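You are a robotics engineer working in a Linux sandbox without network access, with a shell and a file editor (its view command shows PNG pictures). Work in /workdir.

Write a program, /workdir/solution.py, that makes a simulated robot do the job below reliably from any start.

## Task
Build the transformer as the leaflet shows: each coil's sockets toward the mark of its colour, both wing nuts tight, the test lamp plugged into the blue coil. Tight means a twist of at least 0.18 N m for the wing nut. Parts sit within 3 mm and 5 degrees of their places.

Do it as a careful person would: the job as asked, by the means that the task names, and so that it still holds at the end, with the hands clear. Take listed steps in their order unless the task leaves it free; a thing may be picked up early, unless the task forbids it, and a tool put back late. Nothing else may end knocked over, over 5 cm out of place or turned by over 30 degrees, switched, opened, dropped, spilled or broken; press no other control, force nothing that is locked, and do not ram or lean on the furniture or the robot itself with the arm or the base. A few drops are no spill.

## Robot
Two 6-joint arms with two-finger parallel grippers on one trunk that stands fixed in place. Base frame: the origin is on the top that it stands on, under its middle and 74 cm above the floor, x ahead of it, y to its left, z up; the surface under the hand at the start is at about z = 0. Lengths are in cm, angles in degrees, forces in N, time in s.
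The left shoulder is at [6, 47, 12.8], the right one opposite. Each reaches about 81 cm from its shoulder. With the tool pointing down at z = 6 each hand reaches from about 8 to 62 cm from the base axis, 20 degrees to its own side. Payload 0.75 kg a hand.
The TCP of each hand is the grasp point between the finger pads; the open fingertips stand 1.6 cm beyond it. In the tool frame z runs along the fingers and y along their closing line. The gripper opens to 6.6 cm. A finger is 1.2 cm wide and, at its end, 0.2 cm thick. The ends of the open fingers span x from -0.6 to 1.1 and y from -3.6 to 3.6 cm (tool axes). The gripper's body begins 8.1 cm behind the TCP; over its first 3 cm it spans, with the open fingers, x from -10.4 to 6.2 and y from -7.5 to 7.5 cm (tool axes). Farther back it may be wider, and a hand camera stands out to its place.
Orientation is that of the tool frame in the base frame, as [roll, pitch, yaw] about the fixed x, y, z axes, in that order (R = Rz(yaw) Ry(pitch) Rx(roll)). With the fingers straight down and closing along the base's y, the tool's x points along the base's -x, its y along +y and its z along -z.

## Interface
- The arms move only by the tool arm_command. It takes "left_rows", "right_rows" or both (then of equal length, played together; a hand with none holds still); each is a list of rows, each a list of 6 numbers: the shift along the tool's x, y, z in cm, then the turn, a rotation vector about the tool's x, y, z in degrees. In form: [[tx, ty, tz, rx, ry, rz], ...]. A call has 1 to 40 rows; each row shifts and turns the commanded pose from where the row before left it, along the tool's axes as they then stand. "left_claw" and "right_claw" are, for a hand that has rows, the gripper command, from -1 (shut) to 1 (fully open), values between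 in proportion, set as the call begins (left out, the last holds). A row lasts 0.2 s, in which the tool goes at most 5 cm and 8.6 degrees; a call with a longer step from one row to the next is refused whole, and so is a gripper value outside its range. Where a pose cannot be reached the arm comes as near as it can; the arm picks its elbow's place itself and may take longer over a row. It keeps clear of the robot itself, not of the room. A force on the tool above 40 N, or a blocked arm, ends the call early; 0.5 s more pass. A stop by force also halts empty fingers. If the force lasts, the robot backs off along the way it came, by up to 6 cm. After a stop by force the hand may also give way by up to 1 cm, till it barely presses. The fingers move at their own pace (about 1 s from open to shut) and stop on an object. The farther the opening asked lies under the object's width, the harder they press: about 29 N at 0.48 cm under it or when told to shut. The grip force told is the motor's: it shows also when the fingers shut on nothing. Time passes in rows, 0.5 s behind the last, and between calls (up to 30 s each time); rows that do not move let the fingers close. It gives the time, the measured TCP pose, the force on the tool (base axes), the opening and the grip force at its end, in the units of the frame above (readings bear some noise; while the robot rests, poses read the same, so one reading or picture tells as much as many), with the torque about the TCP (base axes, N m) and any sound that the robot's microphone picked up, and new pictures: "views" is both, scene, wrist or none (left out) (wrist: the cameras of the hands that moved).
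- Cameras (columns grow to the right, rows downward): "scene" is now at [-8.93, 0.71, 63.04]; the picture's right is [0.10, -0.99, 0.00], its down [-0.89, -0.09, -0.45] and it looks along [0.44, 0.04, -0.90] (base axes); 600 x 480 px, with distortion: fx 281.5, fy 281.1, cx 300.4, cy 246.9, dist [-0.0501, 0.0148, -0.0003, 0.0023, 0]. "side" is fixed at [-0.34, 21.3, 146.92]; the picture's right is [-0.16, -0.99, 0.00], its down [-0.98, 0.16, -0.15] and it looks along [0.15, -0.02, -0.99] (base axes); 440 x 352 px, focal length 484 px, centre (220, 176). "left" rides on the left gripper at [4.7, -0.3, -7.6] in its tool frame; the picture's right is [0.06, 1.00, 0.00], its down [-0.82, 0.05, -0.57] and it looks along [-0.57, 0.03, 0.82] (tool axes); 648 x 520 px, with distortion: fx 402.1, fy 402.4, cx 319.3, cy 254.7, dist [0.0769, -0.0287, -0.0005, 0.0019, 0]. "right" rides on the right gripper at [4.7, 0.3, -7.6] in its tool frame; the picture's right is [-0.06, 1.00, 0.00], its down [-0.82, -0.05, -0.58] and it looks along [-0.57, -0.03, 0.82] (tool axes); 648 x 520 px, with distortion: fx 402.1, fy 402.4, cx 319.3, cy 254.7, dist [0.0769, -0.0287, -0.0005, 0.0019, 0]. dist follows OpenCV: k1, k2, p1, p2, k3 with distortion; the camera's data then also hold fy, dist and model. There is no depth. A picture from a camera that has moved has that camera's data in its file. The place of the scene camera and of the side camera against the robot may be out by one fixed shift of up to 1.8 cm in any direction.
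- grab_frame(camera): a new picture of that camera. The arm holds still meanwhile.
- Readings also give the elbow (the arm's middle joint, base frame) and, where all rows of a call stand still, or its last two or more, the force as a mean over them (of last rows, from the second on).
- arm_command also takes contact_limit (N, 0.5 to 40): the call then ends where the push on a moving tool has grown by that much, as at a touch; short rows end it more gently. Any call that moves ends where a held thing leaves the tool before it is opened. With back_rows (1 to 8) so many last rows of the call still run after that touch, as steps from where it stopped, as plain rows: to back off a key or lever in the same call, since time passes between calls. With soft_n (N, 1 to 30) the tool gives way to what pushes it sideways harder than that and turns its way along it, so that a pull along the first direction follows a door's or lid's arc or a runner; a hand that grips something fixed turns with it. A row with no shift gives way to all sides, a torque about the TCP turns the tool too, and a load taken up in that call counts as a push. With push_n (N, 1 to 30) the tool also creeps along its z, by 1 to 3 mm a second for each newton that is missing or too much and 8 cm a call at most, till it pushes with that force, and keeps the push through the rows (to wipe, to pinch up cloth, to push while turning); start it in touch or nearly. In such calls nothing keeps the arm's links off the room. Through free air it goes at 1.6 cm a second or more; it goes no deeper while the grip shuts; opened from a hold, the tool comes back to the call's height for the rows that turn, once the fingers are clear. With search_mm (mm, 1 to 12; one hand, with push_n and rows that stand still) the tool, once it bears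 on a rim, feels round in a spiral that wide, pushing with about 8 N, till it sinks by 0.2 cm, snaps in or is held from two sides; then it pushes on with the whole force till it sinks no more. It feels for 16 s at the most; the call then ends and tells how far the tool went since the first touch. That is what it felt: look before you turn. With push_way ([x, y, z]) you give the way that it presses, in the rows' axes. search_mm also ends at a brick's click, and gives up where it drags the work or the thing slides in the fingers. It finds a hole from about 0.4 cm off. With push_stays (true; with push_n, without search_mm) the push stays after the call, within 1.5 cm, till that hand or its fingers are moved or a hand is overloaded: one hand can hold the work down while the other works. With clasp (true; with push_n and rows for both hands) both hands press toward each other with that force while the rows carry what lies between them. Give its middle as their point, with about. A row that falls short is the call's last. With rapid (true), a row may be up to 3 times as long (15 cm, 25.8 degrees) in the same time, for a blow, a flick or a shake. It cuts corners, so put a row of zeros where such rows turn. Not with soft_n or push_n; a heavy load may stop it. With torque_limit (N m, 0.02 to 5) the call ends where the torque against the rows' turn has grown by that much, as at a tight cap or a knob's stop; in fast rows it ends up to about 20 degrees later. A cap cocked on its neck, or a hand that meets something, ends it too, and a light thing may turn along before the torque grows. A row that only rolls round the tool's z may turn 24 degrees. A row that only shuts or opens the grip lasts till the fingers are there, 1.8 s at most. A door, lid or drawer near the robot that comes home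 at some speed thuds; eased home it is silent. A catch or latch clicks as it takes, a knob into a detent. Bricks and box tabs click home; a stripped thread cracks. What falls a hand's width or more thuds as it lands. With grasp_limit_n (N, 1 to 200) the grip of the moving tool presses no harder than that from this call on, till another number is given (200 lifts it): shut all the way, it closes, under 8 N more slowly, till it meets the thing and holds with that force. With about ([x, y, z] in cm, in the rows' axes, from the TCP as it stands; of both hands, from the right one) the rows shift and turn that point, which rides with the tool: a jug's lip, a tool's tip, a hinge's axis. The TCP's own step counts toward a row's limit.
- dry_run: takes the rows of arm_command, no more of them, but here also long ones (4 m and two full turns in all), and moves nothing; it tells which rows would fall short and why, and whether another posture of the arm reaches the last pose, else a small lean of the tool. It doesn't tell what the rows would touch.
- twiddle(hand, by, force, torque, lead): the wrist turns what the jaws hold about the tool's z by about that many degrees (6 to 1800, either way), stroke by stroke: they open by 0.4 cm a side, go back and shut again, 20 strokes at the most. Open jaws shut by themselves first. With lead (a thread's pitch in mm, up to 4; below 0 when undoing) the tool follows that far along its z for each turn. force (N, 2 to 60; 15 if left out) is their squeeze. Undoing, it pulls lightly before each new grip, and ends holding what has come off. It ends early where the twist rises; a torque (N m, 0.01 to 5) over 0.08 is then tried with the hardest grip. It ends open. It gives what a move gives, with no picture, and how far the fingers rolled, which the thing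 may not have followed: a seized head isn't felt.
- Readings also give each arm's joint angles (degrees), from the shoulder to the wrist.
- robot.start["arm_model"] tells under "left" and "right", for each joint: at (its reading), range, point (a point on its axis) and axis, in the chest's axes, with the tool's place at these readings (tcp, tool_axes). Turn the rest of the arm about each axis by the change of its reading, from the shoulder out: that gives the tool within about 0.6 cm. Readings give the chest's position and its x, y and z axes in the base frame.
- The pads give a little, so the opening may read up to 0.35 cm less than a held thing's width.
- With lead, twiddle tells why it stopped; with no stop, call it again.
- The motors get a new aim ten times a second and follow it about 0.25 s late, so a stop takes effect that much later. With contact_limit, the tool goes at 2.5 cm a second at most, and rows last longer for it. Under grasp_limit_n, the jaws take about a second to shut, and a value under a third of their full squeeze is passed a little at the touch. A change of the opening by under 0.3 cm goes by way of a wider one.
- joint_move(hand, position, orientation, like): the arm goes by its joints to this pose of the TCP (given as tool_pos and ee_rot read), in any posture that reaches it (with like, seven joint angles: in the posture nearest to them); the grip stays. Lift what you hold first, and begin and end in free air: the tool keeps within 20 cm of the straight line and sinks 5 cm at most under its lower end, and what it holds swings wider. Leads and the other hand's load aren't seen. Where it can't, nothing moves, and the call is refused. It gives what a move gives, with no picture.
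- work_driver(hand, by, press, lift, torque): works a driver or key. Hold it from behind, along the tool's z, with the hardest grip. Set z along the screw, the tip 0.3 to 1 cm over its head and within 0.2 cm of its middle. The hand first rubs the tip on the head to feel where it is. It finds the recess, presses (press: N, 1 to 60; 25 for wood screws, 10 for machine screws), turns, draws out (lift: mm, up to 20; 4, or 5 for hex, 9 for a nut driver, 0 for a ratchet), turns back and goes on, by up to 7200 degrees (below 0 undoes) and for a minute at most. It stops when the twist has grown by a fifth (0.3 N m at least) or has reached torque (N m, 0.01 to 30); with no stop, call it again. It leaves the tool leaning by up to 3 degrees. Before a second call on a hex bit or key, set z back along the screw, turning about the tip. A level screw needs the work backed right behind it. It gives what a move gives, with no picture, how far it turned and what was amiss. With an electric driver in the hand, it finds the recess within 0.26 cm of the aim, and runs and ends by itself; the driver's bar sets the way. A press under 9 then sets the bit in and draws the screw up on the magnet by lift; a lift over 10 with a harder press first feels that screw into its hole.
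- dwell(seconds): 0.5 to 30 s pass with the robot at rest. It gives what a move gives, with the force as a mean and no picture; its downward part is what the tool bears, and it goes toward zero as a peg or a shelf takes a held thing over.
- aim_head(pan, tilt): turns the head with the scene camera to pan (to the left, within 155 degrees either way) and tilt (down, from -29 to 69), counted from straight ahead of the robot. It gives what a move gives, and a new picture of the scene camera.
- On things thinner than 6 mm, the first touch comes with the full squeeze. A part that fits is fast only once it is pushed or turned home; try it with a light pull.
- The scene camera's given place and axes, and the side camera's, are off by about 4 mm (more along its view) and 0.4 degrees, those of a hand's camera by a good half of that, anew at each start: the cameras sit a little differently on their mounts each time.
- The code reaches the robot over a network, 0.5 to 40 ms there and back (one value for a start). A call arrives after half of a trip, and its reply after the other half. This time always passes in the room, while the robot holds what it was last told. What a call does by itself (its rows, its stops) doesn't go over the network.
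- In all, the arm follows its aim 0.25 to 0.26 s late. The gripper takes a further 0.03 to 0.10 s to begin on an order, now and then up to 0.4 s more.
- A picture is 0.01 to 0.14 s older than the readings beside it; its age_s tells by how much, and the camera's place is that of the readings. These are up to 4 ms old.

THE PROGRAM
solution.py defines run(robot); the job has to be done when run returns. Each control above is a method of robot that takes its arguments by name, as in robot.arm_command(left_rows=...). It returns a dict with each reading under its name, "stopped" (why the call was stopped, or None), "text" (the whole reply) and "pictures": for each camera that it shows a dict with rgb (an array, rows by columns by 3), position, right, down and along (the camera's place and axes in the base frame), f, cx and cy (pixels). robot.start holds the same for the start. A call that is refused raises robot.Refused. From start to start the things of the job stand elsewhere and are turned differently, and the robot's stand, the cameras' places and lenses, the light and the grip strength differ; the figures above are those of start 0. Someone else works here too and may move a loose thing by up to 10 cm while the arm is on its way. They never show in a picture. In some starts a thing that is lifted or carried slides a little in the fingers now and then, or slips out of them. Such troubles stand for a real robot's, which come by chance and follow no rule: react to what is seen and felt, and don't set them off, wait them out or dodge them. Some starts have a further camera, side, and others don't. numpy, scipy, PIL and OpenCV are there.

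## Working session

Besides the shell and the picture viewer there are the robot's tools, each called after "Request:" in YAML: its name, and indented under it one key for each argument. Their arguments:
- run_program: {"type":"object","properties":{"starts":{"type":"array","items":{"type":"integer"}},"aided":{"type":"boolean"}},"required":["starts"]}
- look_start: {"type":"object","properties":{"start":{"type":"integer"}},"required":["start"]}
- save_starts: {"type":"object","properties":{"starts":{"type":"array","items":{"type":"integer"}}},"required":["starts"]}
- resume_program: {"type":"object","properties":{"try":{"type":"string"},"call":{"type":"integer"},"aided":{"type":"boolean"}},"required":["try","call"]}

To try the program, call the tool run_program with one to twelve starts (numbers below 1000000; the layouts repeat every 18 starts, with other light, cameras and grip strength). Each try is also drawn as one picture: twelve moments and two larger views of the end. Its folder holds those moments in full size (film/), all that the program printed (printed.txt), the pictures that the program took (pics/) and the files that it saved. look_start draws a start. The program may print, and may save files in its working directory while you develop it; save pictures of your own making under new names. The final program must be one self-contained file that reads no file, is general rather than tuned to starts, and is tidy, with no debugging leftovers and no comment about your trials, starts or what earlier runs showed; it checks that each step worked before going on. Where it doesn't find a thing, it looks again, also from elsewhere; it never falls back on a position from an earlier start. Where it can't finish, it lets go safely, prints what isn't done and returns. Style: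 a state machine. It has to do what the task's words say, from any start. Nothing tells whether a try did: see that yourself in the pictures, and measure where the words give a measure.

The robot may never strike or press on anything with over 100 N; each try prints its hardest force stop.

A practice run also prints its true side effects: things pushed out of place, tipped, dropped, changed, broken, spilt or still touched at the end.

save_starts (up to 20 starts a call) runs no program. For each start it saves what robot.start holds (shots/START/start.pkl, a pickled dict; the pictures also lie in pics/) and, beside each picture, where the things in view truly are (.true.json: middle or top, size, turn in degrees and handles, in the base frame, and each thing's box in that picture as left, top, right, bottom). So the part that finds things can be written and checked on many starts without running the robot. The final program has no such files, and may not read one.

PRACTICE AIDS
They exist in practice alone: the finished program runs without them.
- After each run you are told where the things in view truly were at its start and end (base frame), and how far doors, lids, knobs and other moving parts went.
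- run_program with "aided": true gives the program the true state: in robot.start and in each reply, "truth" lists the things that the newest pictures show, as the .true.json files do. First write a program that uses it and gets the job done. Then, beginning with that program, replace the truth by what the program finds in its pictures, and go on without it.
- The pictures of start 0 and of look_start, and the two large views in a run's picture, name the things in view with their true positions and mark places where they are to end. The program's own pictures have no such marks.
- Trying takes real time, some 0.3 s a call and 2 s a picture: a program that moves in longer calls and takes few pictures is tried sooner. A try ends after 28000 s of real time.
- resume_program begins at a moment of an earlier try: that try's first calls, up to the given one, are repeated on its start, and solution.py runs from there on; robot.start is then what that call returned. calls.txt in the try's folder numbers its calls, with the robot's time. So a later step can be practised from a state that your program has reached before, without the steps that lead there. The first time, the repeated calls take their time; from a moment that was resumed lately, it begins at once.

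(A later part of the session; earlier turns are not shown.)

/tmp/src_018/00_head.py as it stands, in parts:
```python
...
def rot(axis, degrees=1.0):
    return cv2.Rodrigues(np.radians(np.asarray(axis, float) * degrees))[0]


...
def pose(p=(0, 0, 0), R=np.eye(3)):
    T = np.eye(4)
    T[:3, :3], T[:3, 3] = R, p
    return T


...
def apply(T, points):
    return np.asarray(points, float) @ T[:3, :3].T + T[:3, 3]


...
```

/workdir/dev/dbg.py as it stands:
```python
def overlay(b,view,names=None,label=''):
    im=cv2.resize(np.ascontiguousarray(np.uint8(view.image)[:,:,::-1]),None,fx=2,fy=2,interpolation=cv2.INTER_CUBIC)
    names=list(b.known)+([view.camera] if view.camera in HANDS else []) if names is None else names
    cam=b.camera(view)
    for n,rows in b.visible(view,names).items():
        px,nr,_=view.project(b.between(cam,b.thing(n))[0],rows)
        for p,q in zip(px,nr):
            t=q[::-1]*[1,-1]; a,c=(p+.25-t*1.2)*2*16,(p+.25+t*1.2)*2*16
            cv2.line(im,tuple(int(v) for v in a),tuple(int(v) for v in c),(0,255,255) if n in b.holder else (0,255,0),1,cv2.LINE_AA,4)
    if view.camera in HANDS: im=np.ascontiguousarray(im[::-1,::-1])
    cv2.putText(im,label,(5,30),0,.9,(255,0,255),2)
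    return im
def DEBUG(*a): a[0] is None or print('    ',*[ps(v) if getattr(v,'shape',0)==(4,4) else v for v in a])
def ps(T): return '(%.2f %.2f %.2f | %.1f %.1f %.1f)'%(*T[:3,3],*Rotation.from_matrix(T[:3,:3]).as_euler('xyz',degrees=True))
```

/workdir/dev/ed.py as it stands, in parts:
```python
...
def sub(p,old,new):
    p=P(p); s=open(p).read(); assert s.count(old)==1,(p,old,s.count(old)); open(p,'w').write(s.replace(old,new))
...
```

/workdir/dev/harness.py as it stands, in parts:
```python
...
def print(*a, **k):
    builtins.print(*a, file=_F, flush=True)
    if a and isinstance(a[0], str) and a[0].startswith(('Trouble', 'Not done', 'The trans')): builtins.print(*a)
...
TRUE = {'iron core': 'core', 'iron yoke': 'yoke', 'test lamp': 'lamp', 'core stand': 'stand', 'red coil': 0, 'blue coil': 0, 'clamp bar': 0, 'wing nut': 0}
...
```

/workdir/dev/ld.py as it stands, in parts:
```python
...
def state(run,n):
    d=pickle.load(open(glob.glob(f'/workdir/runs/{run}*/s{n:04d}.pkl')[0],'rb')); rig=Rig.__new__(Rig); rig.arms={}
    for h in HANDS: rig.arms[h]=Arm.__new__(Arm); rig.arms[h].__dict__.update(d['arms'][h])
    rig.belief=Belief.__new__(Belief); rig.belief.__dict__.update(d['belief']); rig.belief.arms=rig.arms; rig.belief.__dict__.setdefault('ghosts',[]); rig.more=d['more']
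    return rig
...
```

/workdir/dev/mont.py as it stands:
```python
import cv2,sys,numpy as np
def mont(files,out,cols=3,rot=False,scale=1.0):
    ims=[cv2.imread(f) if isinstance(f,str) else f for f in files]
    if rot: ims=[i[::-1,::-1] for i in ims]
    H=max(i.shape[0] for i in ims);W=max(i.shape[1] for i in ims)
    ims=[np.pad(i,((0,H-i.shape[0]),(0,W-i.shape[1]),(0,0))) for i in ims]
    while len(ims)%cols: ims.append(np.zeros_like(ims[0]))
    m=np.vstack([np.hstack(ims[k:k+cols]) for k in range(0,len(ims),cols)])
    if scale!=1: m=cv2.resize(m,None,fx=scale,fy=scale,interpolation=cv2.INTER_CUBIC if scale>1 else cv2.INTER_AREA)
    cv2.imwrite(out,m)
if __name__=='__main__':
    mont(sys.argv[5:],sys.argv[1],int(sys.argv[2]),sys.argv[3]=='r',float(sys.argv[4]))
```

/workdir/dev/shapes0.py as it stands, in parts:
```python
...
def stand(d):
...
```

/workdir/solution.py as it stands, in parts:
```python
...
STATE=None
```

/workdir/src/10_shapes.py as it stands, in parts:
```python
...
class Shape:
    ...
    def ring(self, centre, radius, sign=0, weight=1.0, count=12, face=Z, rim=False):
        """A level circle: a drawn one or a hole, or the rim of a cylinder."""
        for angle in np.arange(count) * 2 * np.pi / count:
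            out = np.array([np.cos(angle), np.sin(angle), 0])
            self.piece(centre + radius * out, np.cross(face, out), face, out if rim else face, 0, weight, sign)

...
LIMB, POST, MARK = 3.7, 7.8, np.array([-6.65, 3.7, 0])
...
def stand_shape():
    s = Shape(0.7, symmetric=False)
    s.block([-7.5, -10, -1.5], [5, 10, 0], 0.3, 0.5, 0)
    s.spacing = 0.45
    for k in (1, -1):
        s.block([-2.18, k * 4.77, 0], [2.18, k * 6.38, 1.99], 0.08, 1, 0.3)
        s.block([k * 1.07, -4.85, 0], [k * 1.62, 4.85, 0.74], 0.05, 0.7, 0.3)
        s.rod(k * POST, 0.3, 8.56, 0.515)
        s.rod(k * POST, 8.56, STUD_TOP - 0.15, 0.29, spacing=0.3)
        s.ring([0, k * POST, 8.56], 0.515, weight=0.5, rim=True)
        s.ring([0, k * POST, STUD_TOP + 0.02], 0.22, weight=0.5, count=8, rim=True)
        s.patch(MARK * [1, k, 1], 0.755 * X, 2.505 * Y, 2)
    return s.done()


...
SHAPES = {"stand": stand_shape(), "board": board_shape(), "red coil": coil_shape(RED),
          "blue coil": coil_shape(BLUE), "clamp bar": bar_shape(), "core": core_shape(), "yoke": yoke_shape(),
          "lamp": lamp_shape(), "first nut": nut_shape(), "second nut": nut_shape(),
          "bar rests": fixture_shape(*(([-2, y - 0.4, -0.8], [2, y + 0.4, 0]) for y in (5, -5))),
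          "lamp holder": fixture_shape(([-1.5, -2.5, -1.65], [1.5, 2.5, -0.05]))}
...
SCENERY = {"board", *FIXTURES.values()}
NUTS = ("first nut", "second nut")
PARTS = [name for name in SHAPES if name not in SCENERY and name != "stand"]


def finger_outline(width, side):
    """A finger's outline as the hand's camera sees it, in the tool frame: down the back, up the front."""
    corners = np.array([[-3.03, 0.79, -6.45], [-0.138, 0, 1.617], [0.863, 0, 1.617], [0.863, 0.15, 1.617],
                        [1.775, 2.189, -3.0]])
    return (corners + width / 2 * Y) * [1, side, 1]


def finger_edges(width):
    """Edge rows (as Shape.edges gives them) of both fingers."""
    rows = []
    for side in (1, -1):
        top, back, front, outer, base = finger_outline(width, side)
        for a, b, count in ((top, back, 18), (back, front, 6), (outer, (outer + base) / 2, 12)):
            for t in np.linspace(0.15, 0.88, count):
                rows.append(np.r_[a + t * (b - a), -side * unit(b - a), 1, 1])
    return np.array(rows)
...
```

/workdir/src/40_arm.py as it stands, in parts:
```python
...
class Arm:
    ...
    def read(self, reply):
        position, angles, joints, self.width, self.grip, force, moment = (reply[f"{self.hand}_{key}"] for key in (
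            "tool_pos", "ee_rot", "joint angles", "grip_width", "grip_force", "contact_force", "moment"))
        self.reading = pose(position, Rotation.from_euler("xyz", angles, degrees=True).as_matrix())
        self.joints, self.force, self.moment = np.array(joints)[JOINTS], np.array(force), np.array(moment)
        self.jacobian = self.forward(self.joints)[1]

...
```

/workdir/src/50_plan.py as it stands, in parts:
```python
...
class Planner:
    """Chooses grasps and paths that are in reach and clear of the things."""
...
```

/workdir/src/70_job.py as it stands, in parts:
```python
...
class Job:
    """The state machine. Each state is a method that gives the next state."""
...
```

Request:
run_program:
  starts: [0,1,2,4,5,6,7,8]
  aided: true

```text
start 0: the program ran to its end; ended at 196 s after 124 calls; force stops 0; side effects: none; picture: runs/020_start0/film.png
truly, at the start (base frame, cm): iron core middle [30.6, 24.5, 4.6], turned -90.0 degrees; red coil middle [19.5, 27.8, 3.1], turned -82.0 degrees; blue coil middle [19.8, 19.1, 3.1], turned -96.0 degrees; iron yoke middle [33.4, -22.5, 2.0], turned -4.0 degrees; clamp bar middle [24.8, -17.5, 2.2], turned -90.0 degrees; wing nut middle [15.9, -11.0, 2.0], turned -160.0 degrees; wing nut middle [18.3, -16.2, 2.0], turned -160.0 degrees; test lamp middle [17.1, -22.5, 3.8], turned -90.0 degrees; core stand middle [20.4, 3.0, 7.2], turned -90.0 degrees; grey work board middle [25.6, 3.0, 1.3], turned -90.0 degrees; transformer leaflet middle [54.9, 41.2, 13.3], turned -89.0 degrees; red patch lead middle [32.0, 43.0, 0.2]; red banana plug middle [17.0, 41.0, 0.6], turned 94.0 degrees; yellow patch lead middle [32.0, 49.4, 0.2]; red banana plug middle [17.0, 45.0, 0.6], turned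 117.0 degrees; yellow banana plug middle [17.0, 47.4, 0.6], turned -95.0 degrees
truly, at the end (base frame, cm): iron core middle [30.6, 24.5, 4.6], turned -90.0 degrees; red coil middle [19.4, 23.2, 3.6], turned -173.0 degrees; blue coil middle [20.0, 16.7, 3.1], turned -95.0 degrees; iron yoke middle [28.5, -10.4, 3.0], turned -11.0 degrees; clamp bar middle [25.0, -17.2, 2.2], turned -86.0 degrees; wing nut middle [16.8, -9.0, 2.0], turned -160.0 degrees; wing nut middle [17.5, -13.2, 1.7], turned -42.0 degrees; test lamp middle [15.8, -7.3, 3.6], turned -94.0 degrees; red banana plug middle [17.0, 41.0, 0.6], turned 94.0 degrees; knurled nut middle [16.9, -39.5, 1.7], turned 180.0 degrees; red patch lead middle [32.0, 43.0, 0.2]; red banana plug middle [17.0, 45.0, 0.6], turned 117.0 degrees; yellow banana plug middle [17.0, 47.4, 0.6], turned -95.0 degrees; yellow patch lead middle [32.0, 49.4, 0.2]; yellow banana plug middle [17.0, 51.4, 0.6], turned 91.0 degrees; repair board middle [35.1, -45.5, 0.5], turned 0.0 degrees

start 1: the program ran to its end; ended at 205 s after 128 calls; force stops 0; side effects: none; picture: runs/020_start1/film.png
truly, at the start (base frame, cm): iron core middle [35.6, 24.5, 4.6], turned -90.0 degrees; red coil middle [24.5, 27.8, 3.1], turned -82.0 degrees; blue coil middle [24.8, 19.1, 3.1], turned -96.0 degrees; iron yoke middle [38.4, -22.5, 2.0], turned -4.0 degrees; clamp bar middle [29.8, -17.5, 2.2], turned -90.0 degrees; wing nut middle [20.9, -11.0, 2.0], turned -160.0 degrees; wing nut middle [23.3, -16.2, 2.0], turned -160.0 degrees; test lamp middle [22.1, -22.5, 3.8], turned -90.0 degrees; core stand middle [25.4, 3.0, 7.2], turned -90.0 degrees; grey work board middle [30.6, 3.0, 1.3], turned -90.0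 degrees; red banana plug middle [22.0, 41.0, 0.6], turned 94.0 degrees; red patch lead middle [37.0, 43.0, 0.2]; red banana plug middle [22.0, 45.0, 0.6], turned 117.0 degrees; knurled nut middle [21.9, -39.5, 1.7], turned 180.0 degrees; transformer leaflet middle [60.1, 39.9, 13.3], turned -90.0 degrees; yellow banana plug middle [22.0, 47.4, 0.6], turned -95.0 degrees
truly, at the end (base frame, cm): iron core middle [35.6, 24.5, 4.6], turned -90.0 degrees; red coil middle [24.1, 26.4, 3.1], turned -82.0 degrees; blue coil middle [24.8, 18.7, 3.1], turned -95.0 degrees; iron yoke middle [32.2, -8.4, 2.4], turned 0.0 degrees; clamp bar middle [28.2, -9.9, 4.0], turned -90.0 degrees; wing nut middle [21.9, -9.6, 2.0], turned -160.0 degrees; wing nut middle [29.7, -5.8, 3.8], turned 7.0 degrees; test lamp middle [24.7, -8.7, 3.6], turned -90.0 degrees; red banana plug middle [22.0, 41.0, 0.6], turned 94.0 degrees; red patch lead middle [37.0, 43.0, 0.2]; knurled nut middle [21.9, -39.5, 1.7], turned 180.0 degrees; red banana plug middle [22.0, 45.0, 0.6], turned 117.0 degrees; yellow banana plug middle [22.0, 47.4, 0.6], turned -95.0 degrees; yellow patch lead middle [37.0, 49.4, 0.2]; yellow banana plug middle [22.0, 51.4, 0.6], turned 91.0 degrees; repair board middle [40.1, -45.5, 0.5], turned 0.0 degrees

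start 2: the program ran to its end; ended at 209 s after 136 calls; force stops 0; side effects: none; picture: runs/020_start2/film.png
truly, at the start (base frame, cm): iron core middle [35.6, 19.5, 4.6], turned -90.0 degrees; red coil middle [24.5, 22.8, 3.1], turned -82.0 degrees; blue coil middle [24.8, 14.1, 3.1], turned -96.0 degrees; iron yoke middle [38.4, -27.5, 2.0], turned -4.0 degrees; clamp bar middle [29.8, -22.5, 2.2], turned -90.0 degrees; wing nut middle [20.9, -16.0, 2.0], turned -160.0 degrees; wing nut middle [23.3, -21.2, 2.0], turned -160.0 degrees; test lamp middle [22.1, -27.5, 3.8], turned -90.0 degrees; core stand middle [25.3, -2.0, 7.2], turned -90.0 degrees; grey work board middle [30.6, -2.0, 1.3], turned -90.0 degrees; red patch lead middle [37.0, 38.0, 0.2]; red banana plug middle [22.0, 36.0, 0.6], turned 94.0 degrees; knurled nut middle [21.9, -44.5, 1.7], turned 180.0 degrees; red banana plug middle [22.0, 40.0, 0.6], turned 117.0 degrees; transformer leaflet middle [60.6, 36.5, 13.3], turned -90.0 degrees; yellow banana plug middle [22.0, 42.4, 0.6], turned -95.0 degrees
truly, at the end (base frame, cm): iron core middle [35.6, 19.5, 4.6], turned -90.0 degrees; red coil middle [24.7, 13.8, 7.3], turned -82.0 degrees; blue coil middle [24.6, 12.8, 3.1], turned -95.0 degrees; iron yoke middle [32.4, -13.1, 2.0], turned 2.0 degrees; clamp bar middle [29.0, -17.6, 2.9], turned -88.0 degrees; wing nut middle [23.8, -10.6, 3.8], turned -154.0 degrees; wing nut middle [22.1, -18.3, 1.8], turned -153.0 degrees; test lamp middle [24.5, -18.7, 2.9], turned 115.0 degrees; red banana plug middle [22.0, 36.0, 0.6], turned 94.0 degrees; knurled nut middle [21.9, -44.5, 1.7], turned 180.0 degrees; red patch lead middle [37.0, 38.0, 0.2]; red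 banana plug middle [22.0, 40.0, 0.6], turned 117.0 degrees; yellow banana plug middle [22.0, 42.4, 0.6], turned -95.0 degrees; yellow patch lead middle [37.0, 44.4, 0.2]; yellow banana plug middle [22.0, 46.4, 0.6], turned 91.0 degrees; repair board middle [40.1, -50.5, 0.5], turned 0.0 degrees
Trouble the second nut isn't where it was

start 4: the program ran to its end; ended at 205 s after 135 calls; force stops 1, the hardest at 40 N; side effects: none; picture: runs/020_start4/film.png
truly, at the start (base frame, cm): iron core middle [35.6, 19.5, 4.6], turned -90.0 degrees; red coil middle [24.5, 22.8, 3.1], turned -82.0 degrees; blue coil middle [24.8, 14.1, 3.1], turned -96.0 degrees; iron yoke middle [38.4, -27.5, 2.0], turned -4.0 degrees; clamp bar middle [29.8, -22.5, 2.2], turned -90.0 degrees; wing nut middle [20.9, -16.0, 2.0], turned -160.0 degrees; wing nut middle [23.3, -21.2, 2.0], turned -160.0 degrees; test lamp middle [22.1, -27.5, 3.8], turned -90.0 degrees; core stand middle [25.3, -2.0, 7.2], turned -90.0 degrees; grey work board middle [30.6, -2.0, 1.3], turned -90.0 degrees; red banana plug middle [22.0, 36.0, 0.6], turned 94.0 degrees; red patch lead middle [37.0, 38.0, 0.2]; red banana plug middle [22.0, 40.0, 0.6], turned 117.0 degrees; knurled nut middle [21.9, -44.5, 1.7], turned 180.0 degrees; yellow banana plug middle [22.0, 42.4, 0.6], turned -95.0 degrees; yellow patch lead middle [37.0, 44.4, 0.2]
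truly, at the end (base frame, cm): iron core middle [35.6, 19.5, 4.6], turned -90.0 degrees; red coil middle [25.1, 9.3, 6.6], turned -63.0 degrees; blue coil middle [24.8, 13.7, 3.1], turned -95.0 degrees; iron yoke middle [36.1, -23.2, 2.0], turned -4.0 degrees; clamp bar middle [29.8, -22.5, 2.2], turned -90.0 degrees; wing nut middle [21.5, -14.6, 2.0], turned -163.0 degrees; wing nut middle [25.0, -13.7, 2.2], turned -162.0 degrees; test lamp middle [22.8, -20.2, 2.8], turned 93.0 degrees; red banana plug middle [22.0, 36.0, 0.6], turned 94.0 degrees; knurled nut middle [21.9, -44.5, 1.7], turned 180.0 degrees; red patch lead middle [37.0, 38.0, 0.2]; red banana plug middle [22.0, 40.0, 0.6], turned 117.0 degrees; yellow banana plug middle [22.0, 42.4, 0.6], turned -95.0 degrees; yellow patch lead middle [37.0, 44.4, 0.2]; yellow banana plug middle [22.0, 46.4, 0.6], turned 91.0 degrees; repair board middle [40.1, -50.5, 0.5], turned 0.0 degrees
Trouble the right arm was stopped: stopped in row 4 (right hand): the force on the tool passed its limit at 40 N (the readings are from after the stop); the commanded pose is now the measured one

start 5: the program ran to its end; ended at 205 s after 144 calls; force stops 0; side effects: none; picture: runs/020_start5/film.png
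truly, at the start (base frame, cm): iron core middle [35.6, 19.5, 4.6], turned -90.0 degrees; red coil middle [24.5, 22.8, 3.1], turned -82.0 degrees; blue coil middle [24.8, 14.1, 3.1], turned -96.0 degrees; iron yoke middle [38.4, -27.5, 2.0], turned -4.0 degrees; clamp bar middle [29.8, -22.5, 2.2], turned -90.0 degrees; wing nut middle [20.9, -16.0, 2.0], turned -160.0 degrees; wing nut middle [23.3, -21.2, 2.0], turned -160.0 degrees; test lamp middle [22.1, -27.5, 3.8], turned -90.0 degrees; core stand middle [25.3, -2.0, 7.2], turned -90.0 degrees; grey work board middle [30.6, -2.0, 1.3], turned -90.0 degrees; red banana plug middle [22.0, 36.0, 0.6], turned 94.0 degrees; red patch lead middle [37.0, 38.0, 0.2]; knurled nut middle [21.9, -44.5, 1.7], turned 180.0 degrees; red banana plug middle [22.0, 40.0, 0.6], turned 117.0 degrees; transformer leaflet middle [60.6, 36.5, 13.3], turned -90.0 degrees; yellow banana plug middle [22.0, 42.4, 0.6], turned -95.0 degrees
truly, at the end (base frame, cm): iron core middle [35.6, 19.5, 4.6], turned -90.0 degrees; red coil middle [24.8, 12.4, 7.3], turned -83.0 degrees; blue coil middle [24.6, 13.3, 3.1], turned -95.0 degrees; iron yoke middle [31.7, -14.1, 2.0], turned -4.0 degrees; clamp bar middle [29.1, -21.1, 2.8], turned -89.0 degrees; wing nut middle [22.4, -17.7, 1.8], turned 139.0 degrees; wing nut middle [24.4, -17.6, 2.4], turned -169.0 degrees; test lamp middle [25.8, -25.3, 1.9], turned 148.0 degrees; red banana plug middle [22.0, 36.0, 0.6], turned 94.0 degrees; red patch lead middle [37.0, 38.0, 0.2]; knurled nut middle [21.9, -44.5, 1.7], turned 180.0 degrees; red banana plug middle [22.0, 40.0, 0.6], turned 117.0 degrees; yellow banana plug middle [22.0, 42.4, 0.6], turned -95.0 degrees; yellow patch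 lead middle [37.0, 44.4, 0.2]; yellow banana plug middle [22.0, 46.4, 0.6], turned 91.0 degrees; black banana plug middle [22.0, 48.8, 0.6], turned 112.0 degrees

start 6: the program ran to its end; ended at 191 s after 121 calls; force stops 0; side effects: none; picture: runs/020_start6/film.png
truly, at the start (base frame, cm): iron core middle [35.6, 19.5, 4.6], turned -90.0 degrees; red coil middle [24.5, 22.8, 3.1], turned -82.0 degrees; blue coil middle [24.8, 14.1, 3.1], turned -96.0 degrees; iron yoke middle [38.4, -27.5, 2.0], turned -4.0 degrees; clamp bar middle [29.8, -22.5, 2.2], turned -90.0 degrees; wing nut middle [20.9, -16.0, 2.0], turned -160.0 degrees; wing nut middle [23.3, -21.2, 2.0], turned -160.0 degrees; test lamp middle [22.1, -27.5, 3.8], turned -90.0 degrees; core stand middle [25.3, -2.0, 7.2], turned -90.0 degrees; grey work board middle [30.6, -2.0, 1.3], turned -90.0 degrees; red banana plug middle [22.0, 36.0, 0.6], turned 94.0 degrees; red patch lead middle [37.0, 38.0, 0.2]; knurled nut middle [21.9, -44.5, 1.7], turned 180.0 degrees; red banana plug middle [22.0, 40.0, 0.6], turned 117.0 degrees; transformer leaflet middle [60.6, 36.5, 13.3], turned -90.0 degrees; yellow banana plug middle [22.0, 42.4, 0.6], turned -95.0 degrees
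truly, at the end (base frame, cm): iron core middle [35.6, 19.5, 4.6], turned -90.0 degrees; red coil middle [25.8, 12.1, 7.3], turned -79.0 degrees; blue coil middle [24.7, 13.1, 3.1], turned -96.0 degrees; iron yoke middle [35.4, -21.4, 2.0], turned -10.0 degrees; clamp bar middle [29.1, -22.3, 2.2], turned -87.0 degrees; wing nut middle [21.7, -13.9, 2.0], turned -160.0 degrees; wing nut middle [24.6, -16.1, 2.0], turned -161.0 degrees; test lamp middle [23.8, -21.9, 2.8], turned 85.0 degrees; red banana plug middle [22.0, 36.0, 0.6], turned 94.0 degrees; knurled nut middle [21.9, -44.5, 1.7], turned 180.0 degrees; red patch lead middle [37.0, 38.0, 0.2]; red banana plug middle [22.0, 40.0, 0.6], turned 117.0 degrees; yellow banana plug middle [22.0, 42.4, 0.6], turned -95.0 degrees; yellow patch lead middle [37.0, 44.4, 0.2]; yellow banana plug middle [22.0, 46.4, 0.6], turned 91.0 degrees; class computer middle [34.1, -54.0, 3.7], turned 0.0 degrees

start 7: the program ran to its end; ended at 204 s after 132 calls; force stops 1, the hardest at 40 N; side effects: none; picture: runs/020_start7/film.png
truly, at the start (base frame, cm): iron core middle [35.6, 19.5, 4.6], turned -90.0 degrees; red coil middle [24.5, 22.8, 3.1], turned -82.0 degrees; blue coil middle [24.8, 14.1, 3.1], turned -96.0 degrees; iron yoke middle [38.4, -27.5, 2.0], turned -4.0 degrees; clamp bar middle [29.8, -22.5, 2.2], turned -90.0 degrees; wing nut middle [20.9, -16.0, 2.0], turned -160.0 degrees; wing nut middle [23.3, -21.2, 2.0], turned -160.0 degrees; test lamp middle [22.1, -27.5, 3.8], turned -90.0 degrees; core stand middle [25.3, -2.0, 7.2], turned -90.0 degrees; grey work board middle [30.6, -2.0, 1.3], turned -90.0 degrees; red banana plug middle [22.0, 36.0, 0.6], turned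 94.0 degrees; red patch lead middle [37.0, 38.0, 0.2]; knurled nut middle [21.9, -44.5, 1.7], turned 180.0 degrees; red banana plug middle [22.0, 40.0, 0.6], turned 117.0 degrees; transformer leaflet middle [60.6, 36.5, 13.3], turned -90.0 degrees; yellow banana plug middle [22.0, 42.4, 0.6], turned -95.0 degrees
truly, at the end (base frame, cm): iron core middle [35.6, 19.5, 4.6], turned -90.0 degrees; red coil middle [24.5, 21.4, 3.1], turned -82.0 degrees; blue coil middle [24.7, 11.6, 3.1], turned -96.0 degrees; iron yoke middle [36.1, -23.3, 2.0], turned -5.0 degrees; clamp bar middle [29.9, -22.5, 2.2], turned -91.0 degrees; wing nut middle [23.1, -10.6, 3.8], turned -160.0 degrees; wing nut middle [27.4, -15.7, 1.7], turned -38.0 degrees; test lamp middle [22.8, -18.9, 2.8], turned 91.0 degrees; red banana plug middle [22.0, 36.0, 0.6], turned 94.0 degrees; knurled nut middle [21.9, -44.5, 1.7], turned 180.0 degrees; red patch lead middle [37.0, 38.0, 0.2]; red banana plug middle [22.0, 40.0, 0.6], turned 117.0 degrees; yellow banana plug middle [22.0, 42.4, 0.6], turned -95.0 degrees; yellow patch lead middle [37.0, 44.4, 0.2]; yellow banana plug middle [22.0, 46.4, 0.6], turned 91.0 degrees; repair board middle [40.1, -50.5, 0.5], turned 0.0 degrees
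Trouble the second nut isn't where it was
Trouble the right arm was stopped: stopped in row 4 (right hand): the force on the tool passed its limit at 40 N (the readings are from after the stop); the commanded pose is now the measured one

start 8: the program ran to its end; ended at 202 s after 135 calls; force stops 1, the hardest at 40 N; side effects: none; picture: runs/020_start8/film.png
truly, at the start (base frame, cm): iron core middle [35.6, 19.5, 4.6], turned -90.0 degrees; red coil middle [24.5, 22.8, 3.1], turned -82.0 degrees; blue coil middle [24.8, 14.1, 3.1], turned -96.0 degrees; iron yoke middle [38.4, -27.5, 2.0], turned -4.0 degrees; clamp bar middle [29.8, -22.5, 2.2], turned -90.0 degrees; wing nut middle [20.9, -16.0, 2.0], turned -160.0 degrees; wing nut middle [23.3, -21.2, 2.0], turned -160.0 degrees; test lamp middle [22.1, -27.5, 3.8], turned -90.0 degrees; core stand middle [25.3, -2.0, 7.2], turned -90.0 degrees; grey work board middle [30.6, -2.0, 1.3], turned -90.0 degrees; red banana plug middle [22.0, 36.0, 0.6], turned 94.0 degrees; knurled nut middle [21.9, -44.5, 1.7], turned 180.0 degrees; red patch lead middle [37.0, 38.0, 0.2]; red banana plug middle [22.0, 40.0, 0.6], turned 117.0 degrees; air duct middle [52.3, -45.0, 1.7], turned 0.0 degrees
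truly, at the end (base frame, cm): iron core middle [35.6, 19.5, 4.6], turned -90.0 degrees; red coil middle [24.8, 9.1, 6.8], turned -65.0 degrees; blue coil middle [24.8, 13.3, 3.1], turned -96.0 degrees; iron yoke middle [35.6, -21.7, 2.0], turned -5.0 degrees; clamp bar middle [29.8, -22.5, 2.2], turned -90.0 degrees; wing nut middle [21.8, -13.5, 2.0], turned -161.0 degrees; wing nut middle [24.6, -16.5, 2.0], turned -160.0 degrees; test lamp middle [20.1, -23.0, 1.9], turned -70.0 degrees; red banana plug middle [22.0, 36.0, 0.6], turned 94.0 degrees; knurled nut middle [21.9, -44.5, 1.7], turned 180.0 degrees; red patch lead middle [37.0, 38.0, 0.2]; red banana plug middle [22.0, 40.0, 0.6], turned 117.0 degrees; yellow banana plug middle [22.0, 42.4, 0.6], turned -95.0 degrees; yellow patch lead middle [37.0, 44.4, 0.2]; yellow banana plug middle [22.0, 46.4, 0.6], turned 91.0 degrees; class computer middle [34.1, -54.0, 3.7], turned 0.0 degrees
Trouble the right arm was stopped: stopped in row 4 (right hand): the force on the tool passed its limit at 40 N (the readings are from after the stop); the commanded pose is now the measured one
```

```bash
cd /workdir && grep -h -E "^DROP|TRUE|^Trouble" runs/020_start*/dev.txt | awk '/^DROP/{printf "\n%s", $0; next} {printf " ==> %s", $0}' | sed 's/ *TRUE //g; s/wing nut//g' | cut -c1-200 | sort -k2,3 -s; grep -B8 -A3 "force on the tool" runs/020_start4/dev.txt | cut -c1-200
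```

```text
DROP blue coil (21.79 16.77 11.51 | 1.8 0.3 -6.7) ==>blue coil [20.0, 16.7, 3.1] -95.0 0 [1.0, 5.2]
DROP blue coil (25.91 18.28 5.44 | 1.4 0.4 -6.3) ==>blue coil [24.8, 18.7, 3.1] -95.0 0 [1.0, 5.2]
DROP blue coil (25.92 12.94 8.77 | 1.9 0.4 -5.4) ==>blue coil [24.6, 12.8, 3.1] -95.0 0 [1.0, 5.2]
DROP blue coil (26.21 13.57 4.34 | 0.9 0.5 -5.9) ==>blue coil [24.8, 13.7, 3.1] -95.0 0 [1.0, 5.2]
DROP blue coil (25.93 13.16 6.81 | 2.1 0.8 -5.7) ==>blue coil [24.6, 13.3, 3.1] -95.0 0 [1.0, 5.2]
DROP blue coil (25.99 12.95 7.57 | 2.6 1.1 -5.5) ==>blue coil [24.7, 13.1, 3.1] -96.0 0 [1.0, 5.2]
DROP blue coil (25.14 11.68 11.30 | 0.9 0.6 -5.7) ==>blue coil [24.7, 11.6, 3.1] -96.0 0 [1.0, 5.2]
DROP blue coil (26.02 13.13 4.49 | 0.9 0.5 -6.4) ==>blue coil [24.8, 13.3, 3.1] -96.0 0 [1.0, 5.2]
DROP clamp bar (28.16 -10.50 14.88 | 0.9 -1.0 -1.1) ==>clamp bar [28.2, -9.9, 4.0] -90.0 22 [1.0, 7.0]
DROP clamp bar (28.98 -16.86 14.95 | -0.1 -0.4 0.0) ==>clamp bar [28.7, -17.6, 2.9] -89.0 9 [1.0, 4.7]
DROP clamp bar (29.23 -20.79 12.73 | -1.7 1.0 1.7) ==>clamp bar [29.1, -21.1, 2.8] -89.0 5 [1.6, 4.1]
DROP first nut (16.24 -8.92 9.70 | -0.1 0.4 109.0) ==> [16.8, -9.0, 2.0] -160.0 0 [1.0, 3.0] ==> [18.3, -16.2, 2.0] -160.0 0 [1.0, 3.0]
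DROP first nut (21.12 -9.88 7.99 | -0.9 0.2 109.8) ==> [21.9, -9.6, 2.0] -160.0 0 [1.0, 3.0] ==> [23.3, -16.2, 2.0] -160.0 0 [1.0, 3.0]
DROP first nut (22.80 -10.99 13.02 | 0.1 0.3 110.0) ==> [23.7, -10.9, 3.8] -164.0 0 [2.8, 4.8] ==> [23.3, -21.2, 2.0] -160.0 0 [1.0, 3.0]
DROP first nut (21.29 -14.55 9.90 | 0.3 0.9 109.3) ==> [21.8, -14.5, 2.0] -160.0 0 [1.0, 3.0] ==> [23.3, -21.2, 2.0] -160.0 0 [1.0, 3.0]
DROP first nut (23.52 -20.21 4.82 | -0.1 0.4 110.9) ==> [20.9, -16.0, 2.0] -160.0 0 [1.0, 3.0] ==> [23.6, -20.0, 2.0] -161.0 0 [1.0, 3.0]
DROP first nut (24.35 -17.81 6.56 | -0.5 0.1 102.5) ==> [22.4, -17.7, 1.8] 139.0 90 [0.4, 3.1] ==> [24.4, -17.6, 2.4] -169.0 27 [0.7, 4.1]
DROP first nut (21.55 -14.22 10.71 | 0.3 0.9 109.8) ==> [21.7, -13.9, 2.0] -160.0 0 [1.0, 3.0] ==> [23.3, -21.2, 2.0] -160.0 0 [1.0, 3.0]
DROP first nut (22.20 -10.66 13.95 | -0.1 0.4 109.9) ==> [23.1, -10.6, 3.8] -160.0 0 [2.8, 4.8] ==> [23.3, -21.2, 2.0] -160.0 0 [1.0, 3.0] ==> [23.1, -10.6, 3.8] -160.0 0 [2.8, 4.8] ==> [22.9, -15.4, 
DROP first nut (21.43 -13.68 10.81 | -0.2 0.4 109.3) ==> [21.8, -13.5, 2.0] -161.0 0 [1.0, 3.0] ==> [23.3, -21.2, 2.0] -160.0 0 [1.0, 3.0]
DROP lamp (18.54 -11.87 11.90 | -0.0 -0.2 -1.1) ==>test lamp [15.7, -7.3, 3.6] -90.0 90 [2.1, 5.1]
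DROP lamp (22.01 -23.57 7.46 | -1.3 0.3 -0.1) ==>test lamp [22.8, -18.9, 2.8] 91.0 130 [-0.2, 5.8]
DROP lamp (22.47 -24.38 7.12 | -0.8 -0.3 -0.3) ==>test lamp [22.8, -20.2, 2.8] 93.0 130 [-0.2, 5.8]
DROP lamp (22.60 -22.16 8.51 | -0.5 0.1 -0.3) ==>test lamp [20.1, -23.0, 1.9] -70.0 90 [1.0, 2.7]
DROP lamp (23.95 -17.39 11.38 | -0.1 0.1 0.0) ==>test lamp [23.8, -21.9, 2.8] 85.0 130 [-0.2, 5.8]
DROP lamp (24.02 -10.00 13.26 | 3.3 -1.0 -0.0) ==>test lamp [24.7, -8.7, 3.6] -90.0 38 [0.5, 6.6]
DROP lamp (24.56 -13.24 14.00 | -0.2 -0.1 0.2) ==>test lamp [26.1, -24.5, 1.9] 120.0 90 [1.0, 2.7]
DROP lamp (24.84 -11.78 14.38 | -0.2 0.3 0.4) ==>test lamp [26.3, -18.4, 2.8] 115.0 130 [-0.2, 5.8]
DROP red coil (21.25 21.89 9.27 | 0.2 0.5 6.9) ==>red coil [19.4, 23.2, 3.6] -169.0 90 [1.0, 6.2]
DROP red coil (25.30 26.41 4.56 | 0.3 0.5 7.5) ==>red coil [24.1, 26.4, 3.1] -82.0 0 [1.0, 5.2]
DROP red coil (25.93 14.70 10.76 | -1.7 -0.1 8.3) ==>red coil [24.7, 13.8, 7.3] -82.0 0 [5.2, 9.4] ==> [23.8, -10.6, 3.8] -154.0 0 [2.8, 4.8] ==> [22.4, -19.1, 2.2] -160.0 22 [0.6, 3.8] ==> Trouble th
DROP red coil (26.46 10.09 14.05 | -2.5 -0.7 7.6) ==>red coil [25.1, 9.3, 6.6] -63.0 32 [2.6, 10.6]
DROP red coil (26.18 13.38 11.52 | -1.9 -0.4 8.2) ==>red coil [24.8, 12.4, 7.3] -83.0 0 [5.2, 9.4]
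DROP red coil (26.17 12.77 12.26 | -1.3 -0.6 8.1) ==>red coil [25.8, 12.1, 7.3] -79.0 0 [5.2, 9.4]
DROP red coil (24.78 22.00 4.54 | 0.1 0.7 8.3) ==>red coil [24.5, 21.4, 3.1] -82.0 0 [1.0, 5.2]
DROP red coil (26.07 9.31 14.53 | -3.1 -0.6 7.7) ==>red coil [24.8, 9.1, 6.8] -65.0 26 [3.0, 10.5]
DROP second nut (18.35 -13.57 6.36 | 0.1 -0.0 109.4) ==> [16.8, -9.0, 2.0] -160.0 0 [1.0, 3.0] ==> [18.7, -13.8, 2.0] -160.0 0 [1.0, 3.0]
DROP second nut (19.97 -5.58 15.02 | -0.6 -0.6 109.4) ==> [16.8, -9.0, 2.0] -160.0 0 [1.0, 3.0] ==> [17.5, -13.2, 1.7] -42.0 124 [0.5, 2.9]
DROP second nut (24.29 -7.11 14.65 | -2.0 -2.0 110.1) ==> [21.9, -9.6, 2.0] -160.0 0 [1.0, 3.0] ==> [29.6, -5.8, 3.8] 7.0 180 [2.8, 4.8]
DROP second nut (23.56 -18.53 6.34 | 0.8 0.1 110.5) ==> [23.7, -10.9, 3.8] -164.0 0 [2.8, 4.8] ==> [23.5, -18.9, 2.0] -160.0 0 [1.0, 3.0]
DROP second nut (23.98 -15.21 10.96 | -0.1 0.7 109.4) ==> [21.8, -14.5, 2.0] -160.0 0 [1.0, 3.0] ==> [24.5, -15.0, 2.0] -160.0 0 [1.0, 3.0]
DROP second nut (24.82 -13.81 10.87 | -1.1 0.5 108.6) ==> [21.5, -14.6, 2.0] -163.0 0 [1.0, 3.0] ==> [25.0, -13.7, 2.2] -162.0 15 [0.7, 3.6]
DROP second nut (22.39 -12.76 12.20 | 0.3 0.5 110.1) ==> [22.4, -17.7, 1.8] 139.0 90 [0.4, 3.1] ==> [23.6, -20.0, 2.0] -161.0 0 [1.0, 3.0]
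DROP second nut (24.35 -16.29 10.06 | 0.5 0.4 109.7) ==> [21.7, -13.9, 2.0] -160.0 0 [1.0, 3.0] ==> [24.4, -16.1, 2.0] -161.0 0 [1.0, 3.0]
DROP second nut (24.67 -16.33 5.50 | -0.5 0.8 108.9) ==> [21.7, -13.9, 2.0] -160.0 0 [1.0, 3.0] ==> [24.6, -16.1, 2.0] -161.0 0 [1.0, 3.0]
DROP second nut (23.46 -10.67 15.16 | -0.6 0.6 103.4) ==> [23.1, -10.6, 3.8] -160.0 0 [2.8, 4.8] ==> [27.4, -15.7, 1.7] -38.0 124 [0.5, 2.9]
DROP second nut (23.62 -17.20 8.61 | 0.3 0.3 109.3) ==> [21.8, -13.5, 2.0] -161.0 0 [1.0, 3.0] ==> [24.0, -17.0, 2.0] -161.0 0 [1.0, 3.0]
DROP second nut (24.19 -16.78 5.79 | -0.1 1.1 109.7) ==> [21.8, -13.5, 2.0] -161.0 0 [1.0, 3.0] ==> [24.6, -16.5, 2.0] -160.0 0 [1.0, 3.0]
DROP yoke (28.01 -10.85 11.68 | -0.1 0.4 85.1) ==>iron yoke [28.5, -10.4, 3.0] -11.0 12 [1.0, 5.0]
DROP yoke (31.69 -9.46 12.64 | -0.7 -2.0 86.4) ==>iron yoke [32.2, -8.4, 2.4] 0.0 54 [1.0, 3.8]
DROP yoke (32.05 -13.43 13.28 | 0.2 -0.0 85.5) ==>iron yoke [32.1, -13.0, 3.1] -3.0 37 [1.0, 5.1]
DROP yoke (32.28 -13.96 12.69 | 0.5 0.4 86.3) ==>iron yoke [32.4, -13.1, 2.0] 2.0 90 [1.0, 3.0]
DROP yoke (35.25 -21.84 6.88 | 0.7 1.1 85.4) ==>iron yoke [35.6, -21.7, 2.0] -5.0 0 [1.0, 3.0] ==> Trouble the right arm was stopped: stopped in row 4 (right hand): the force on the tool passed its li
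DROP yoke (35.35 -21.66 6.83 | 1.5 0.3 86.3) ==>iron yoke [35.4, -21.4, 2.0] -10.0 0 [1.0, 3.0]
DROP yoke (35.43 -23.11 5.74 | 0.9 1.1 86.2) ==>iron yoke [36.1, -23.3, 2.0] -5.0 0 [1.0, 3.0] ==> Trouble the right arm was stopped: stopped in row 4 (right hand): the force on the tool passed its li
DROP yoke (35.91 -23.26 5.74 | 0.9 1.2 85.5) ==>iron yoke [36.1, -23.2, 2.0] -4.0 0 [1.0, 3.0] ==> Trouble the right arm was stopped: stopped in row 4 (right hand): the force on the tool passed its li
     support {'stand': 1.09, 'red coil': 1.21, 'blue coil': 1.34, 'clamp bar': 1.0, 'core': 0.99, 'first nut': 0.87, 'second nut': 0.74} 
== STATE 73 dropped yoke
   TRUE iron yoke [36.1, -23.2, 2.0] -4.0 0 [1.0, 3.0]
  #74 132s arm_com l p[29.61, 32.98, 23.93] F[3.9, -3.5, 2.6] M[0.09, 0.04, 0.07] w6.60 g0 
  #75 134s arm_com r p[29.65, -22.35, 8.55] F[0.4, 0.2, 2.7] M[-0.13, 0.13, 0.04] w6.56 g0 
  #76 look right stand 0.83/184 first nut 0.70/4 second nut 0.72/60 clamp bar 0.81/63
  #77 136s arm_com r p[29.83, -22.3, 4.54] F[-5.1, -3.4, 21.5] M[-0.44, -0.22, -0.04] w3.44 g0 
  #78 look right stand 0.90/12 clamp bar 0.87/65
  #79 138s arm_com r p[29.75, -22.25, 4.58] F[-2.3, -1.0, 4.7] M[0.02, -0.18, -0.03] w3.60 g0 ['stops so far: 1, the hardest at 40 N', 'stopped in row 4 (right hand): the force on the tool passed its 
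Trouble the right arm was stopped: stopped in row 4 (right hand): the force on the tool passed its limit at 40 N (the readings are from after the stop); the commanded pose is now the measured one
  #80 138s arm_com r p[29.91, -22.22, 4.57] F[0.6, 1.7, 0.6] M[-0.11, 0.12, -0.02] w3.00 g0 ['stops so far: 1, the hardest at 40 N']
  #81 140s arm_com r p[30.05, -22.16, 9.21] F[1.2, 1.3, -3.7] M[0.14, -0.1, -0.04] w3.00 g0 ['stops so far: 1, the hardest at 40 N']
  #82 142s arm_com l p[29.51, 24.73, 23.71] F[-4.5, 3.9, -3.9] M[-0.02, -0.07, -0.02] w6.60 g0 ['stops so far: 1, the hardest at 40 N']
```

```bash
cd /workdir && cp -r src /tmp/src_019 && cat dev/ed.py && PYTHONPATH=dev python - <<'EOF'
from ed import *
sub('10','''    for k in (1, -1):
        s.ring([0, k * LIMB, 2], 0.295, 1, 1.5)
''','''    for k, way in itertools.product((1, -1), repeat=2):
        s.ring([0, k * LIMB, 1 + way], 0.295, 1, 1.5, face=way * Z)
''')
sub('10','''PARTS = [name for name in SHAPES if name not in SCENERY and name != "stand"]
''','''PARTS = [name for name in SHAPES if name not in SCENERY and name != "stand"]

# How each kind of part may lie once it has fallen over; the nearer to being set up again, the earlier.
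TOPPLED = {"core": [rot(Y, 90)], "bar": [], "yoke": [rot(X, 90), rot(Y, 90)],
           "coil": [rot(X, 90), rot(X, -90), rot(Y, 90), rot(Y, 180)],
           "nut": [rot(Y, 90), rot(Y, 124), rot(Y, 180)],
           "lamp": [rot(Y, 90), rot(X, 90) @ rot(Z, 38), rot(X, 90), rot(X, 130)]}


def kind_of(name):
    return name.split()[-1]


def attitudes(name):
    """The poses in which a part lies on level ground, with its middle over the origin. The lamp can't stand."""
    shape, turns = SHAPES[name], [np.eye(3)] * (name != "lamp") + TOPPLED[kind_of(name)]
    return [pose([*(-R @ shape.middle)[:2], -(np.r_[shape.frame, shape.points] @ R[2]).min()], R) for R in turns]
''')
EOF
cat > /tmp/dropset.py <<'EOF'
exec(open('/workdir/dev/ld.py').read())
import re
TN={'core':'iron core','yoke':'iron yoke','lamp':'test lamp','first nut':'wing nut','second nut':'wing nut'}
def cases(prefix='020'):
    out=[]
    for d in sorted(glob.glob(f'/workdir/runs/{prefix}_*')):
        run=d.split('/')[-1]; txt=open(d+'/dev.txt').read()
        for m in re.finditer(r'== STATE (\d+) dropped (.*)\n((?:   TRUE.*\n)*)',txt):
            tr=[(np.array(eval(a)),float(b),float(c)) for a,b,c in re.findall(r'TRUE [a-z ]+(\[.*?\]) (\S+) (\S+)',m[3])]
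            out.append((run,int(m[1]),m[2],tr))
    return out
def job_for(run,n,name):
    rig=state(run,n); job=Job.__new__(Job); job.rig=rig; job.belief=rig.belief; job.planner=Planner(rig); job.name=name; job.handled={name}; job.built={}; job.red_side=1; job.studs={NUTS[0]:1,NUTS[1]:-1}
    return job
def centre(B,name): return apply(B[name],{'lamp':[0,0,1.13]}.get(name,SHAPES[name].middle))
if __name__=='__main__':
    for name in ('first nut','lamp','core','yoke','red coil'):
        for T in attitudes(name): print(name,ps(T),'centre z',apply(T,{'lamp':[0,0,1.13]}.get(name,SHAPES[name].middle))[2]+1)
    print(len(cases()))
EOF
python /tmp/dropset.py
```

```text
import glob
def P(p): return glob.glob(f'/workdir/src/{p}*.py')[0]
def sub(p,old,new):
    p=P(p); s=open(p).read(); assert s.count(old)==1,(p,old,s.count(old)); open(p,'w').write(s.replace(old,new))
def between(p,a,b,new):
    p=P(p); s=open(p).read(); i=s.index(a); j=s.index(b,i) if b else len(s); open(p,'w').write(s[:i]+new+s[j:])
first nut (0.00 0.00 -0.00 | 0.0 0.0 0.0) centre z 2.01
first nut (-1.01 0.00 0.81 | -0.0 90.0 0.0) centre z 1.81
first nut (-0.84 0.00 1.25 | 180.0 56.0 180.0) centre z 1.6891404683887106
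first nut (-0.00 0.00 2.02 | 180.0 0.0 180.0) centre z 2.01
lamp (-1.80 0.00 0.83 | -0.0 90.0 0.0) centre z 1.83
lamp (0.00 1.80 1.92 | 90.0 -38.0 0.0) centre z 2.9215382734763287
lamp (0.00 1.80 1.79 | 90.0 0.0 0.0) centre z 2.79
lamp (0.00 1.38 2.59 | 130.0 0.0 0.0) centre z 2.8661660126416058
core (0.00 0.00 -0.00 | 0.0 0.0 0.0) centre z 4.475
core (-3.47 0.00 1.00 | -0.0 90.0 0.0) centre z 2.0
yoke (0.00 0.00 -0.00 | 0.0 0.0 0.0) centre z 2.0
yoke (0.00 1.00 4.70 | 90.0 0.0 0.0) centre z 5.7
yoke (-1.00 0.00 1.00 | -0.0 90.0 0.0) centre z 2.0
red coil (1.34 0.00 -0.00 | 0.0 0.0 0.0) centre z 3.095
red coil (1.34 2.10 2.60 | 90.0 0.0 0.0) centre z 3.6
red coil (1.34 -2.10 2.60 | -90.0 0.0 0.0) centre z 3.6
red coil (-2.10 0.00 2.60 | -0.0 90.0 0.0) centre z 4.945
red coil (-1.35 0.00 4.19 | 180.0 0.0 180.0) centre z 3.095
61<sys>:0: UserWarning: Gimbal lock detected. Setting third angle to zero since it is not possible to uniquely determine all angles.
```

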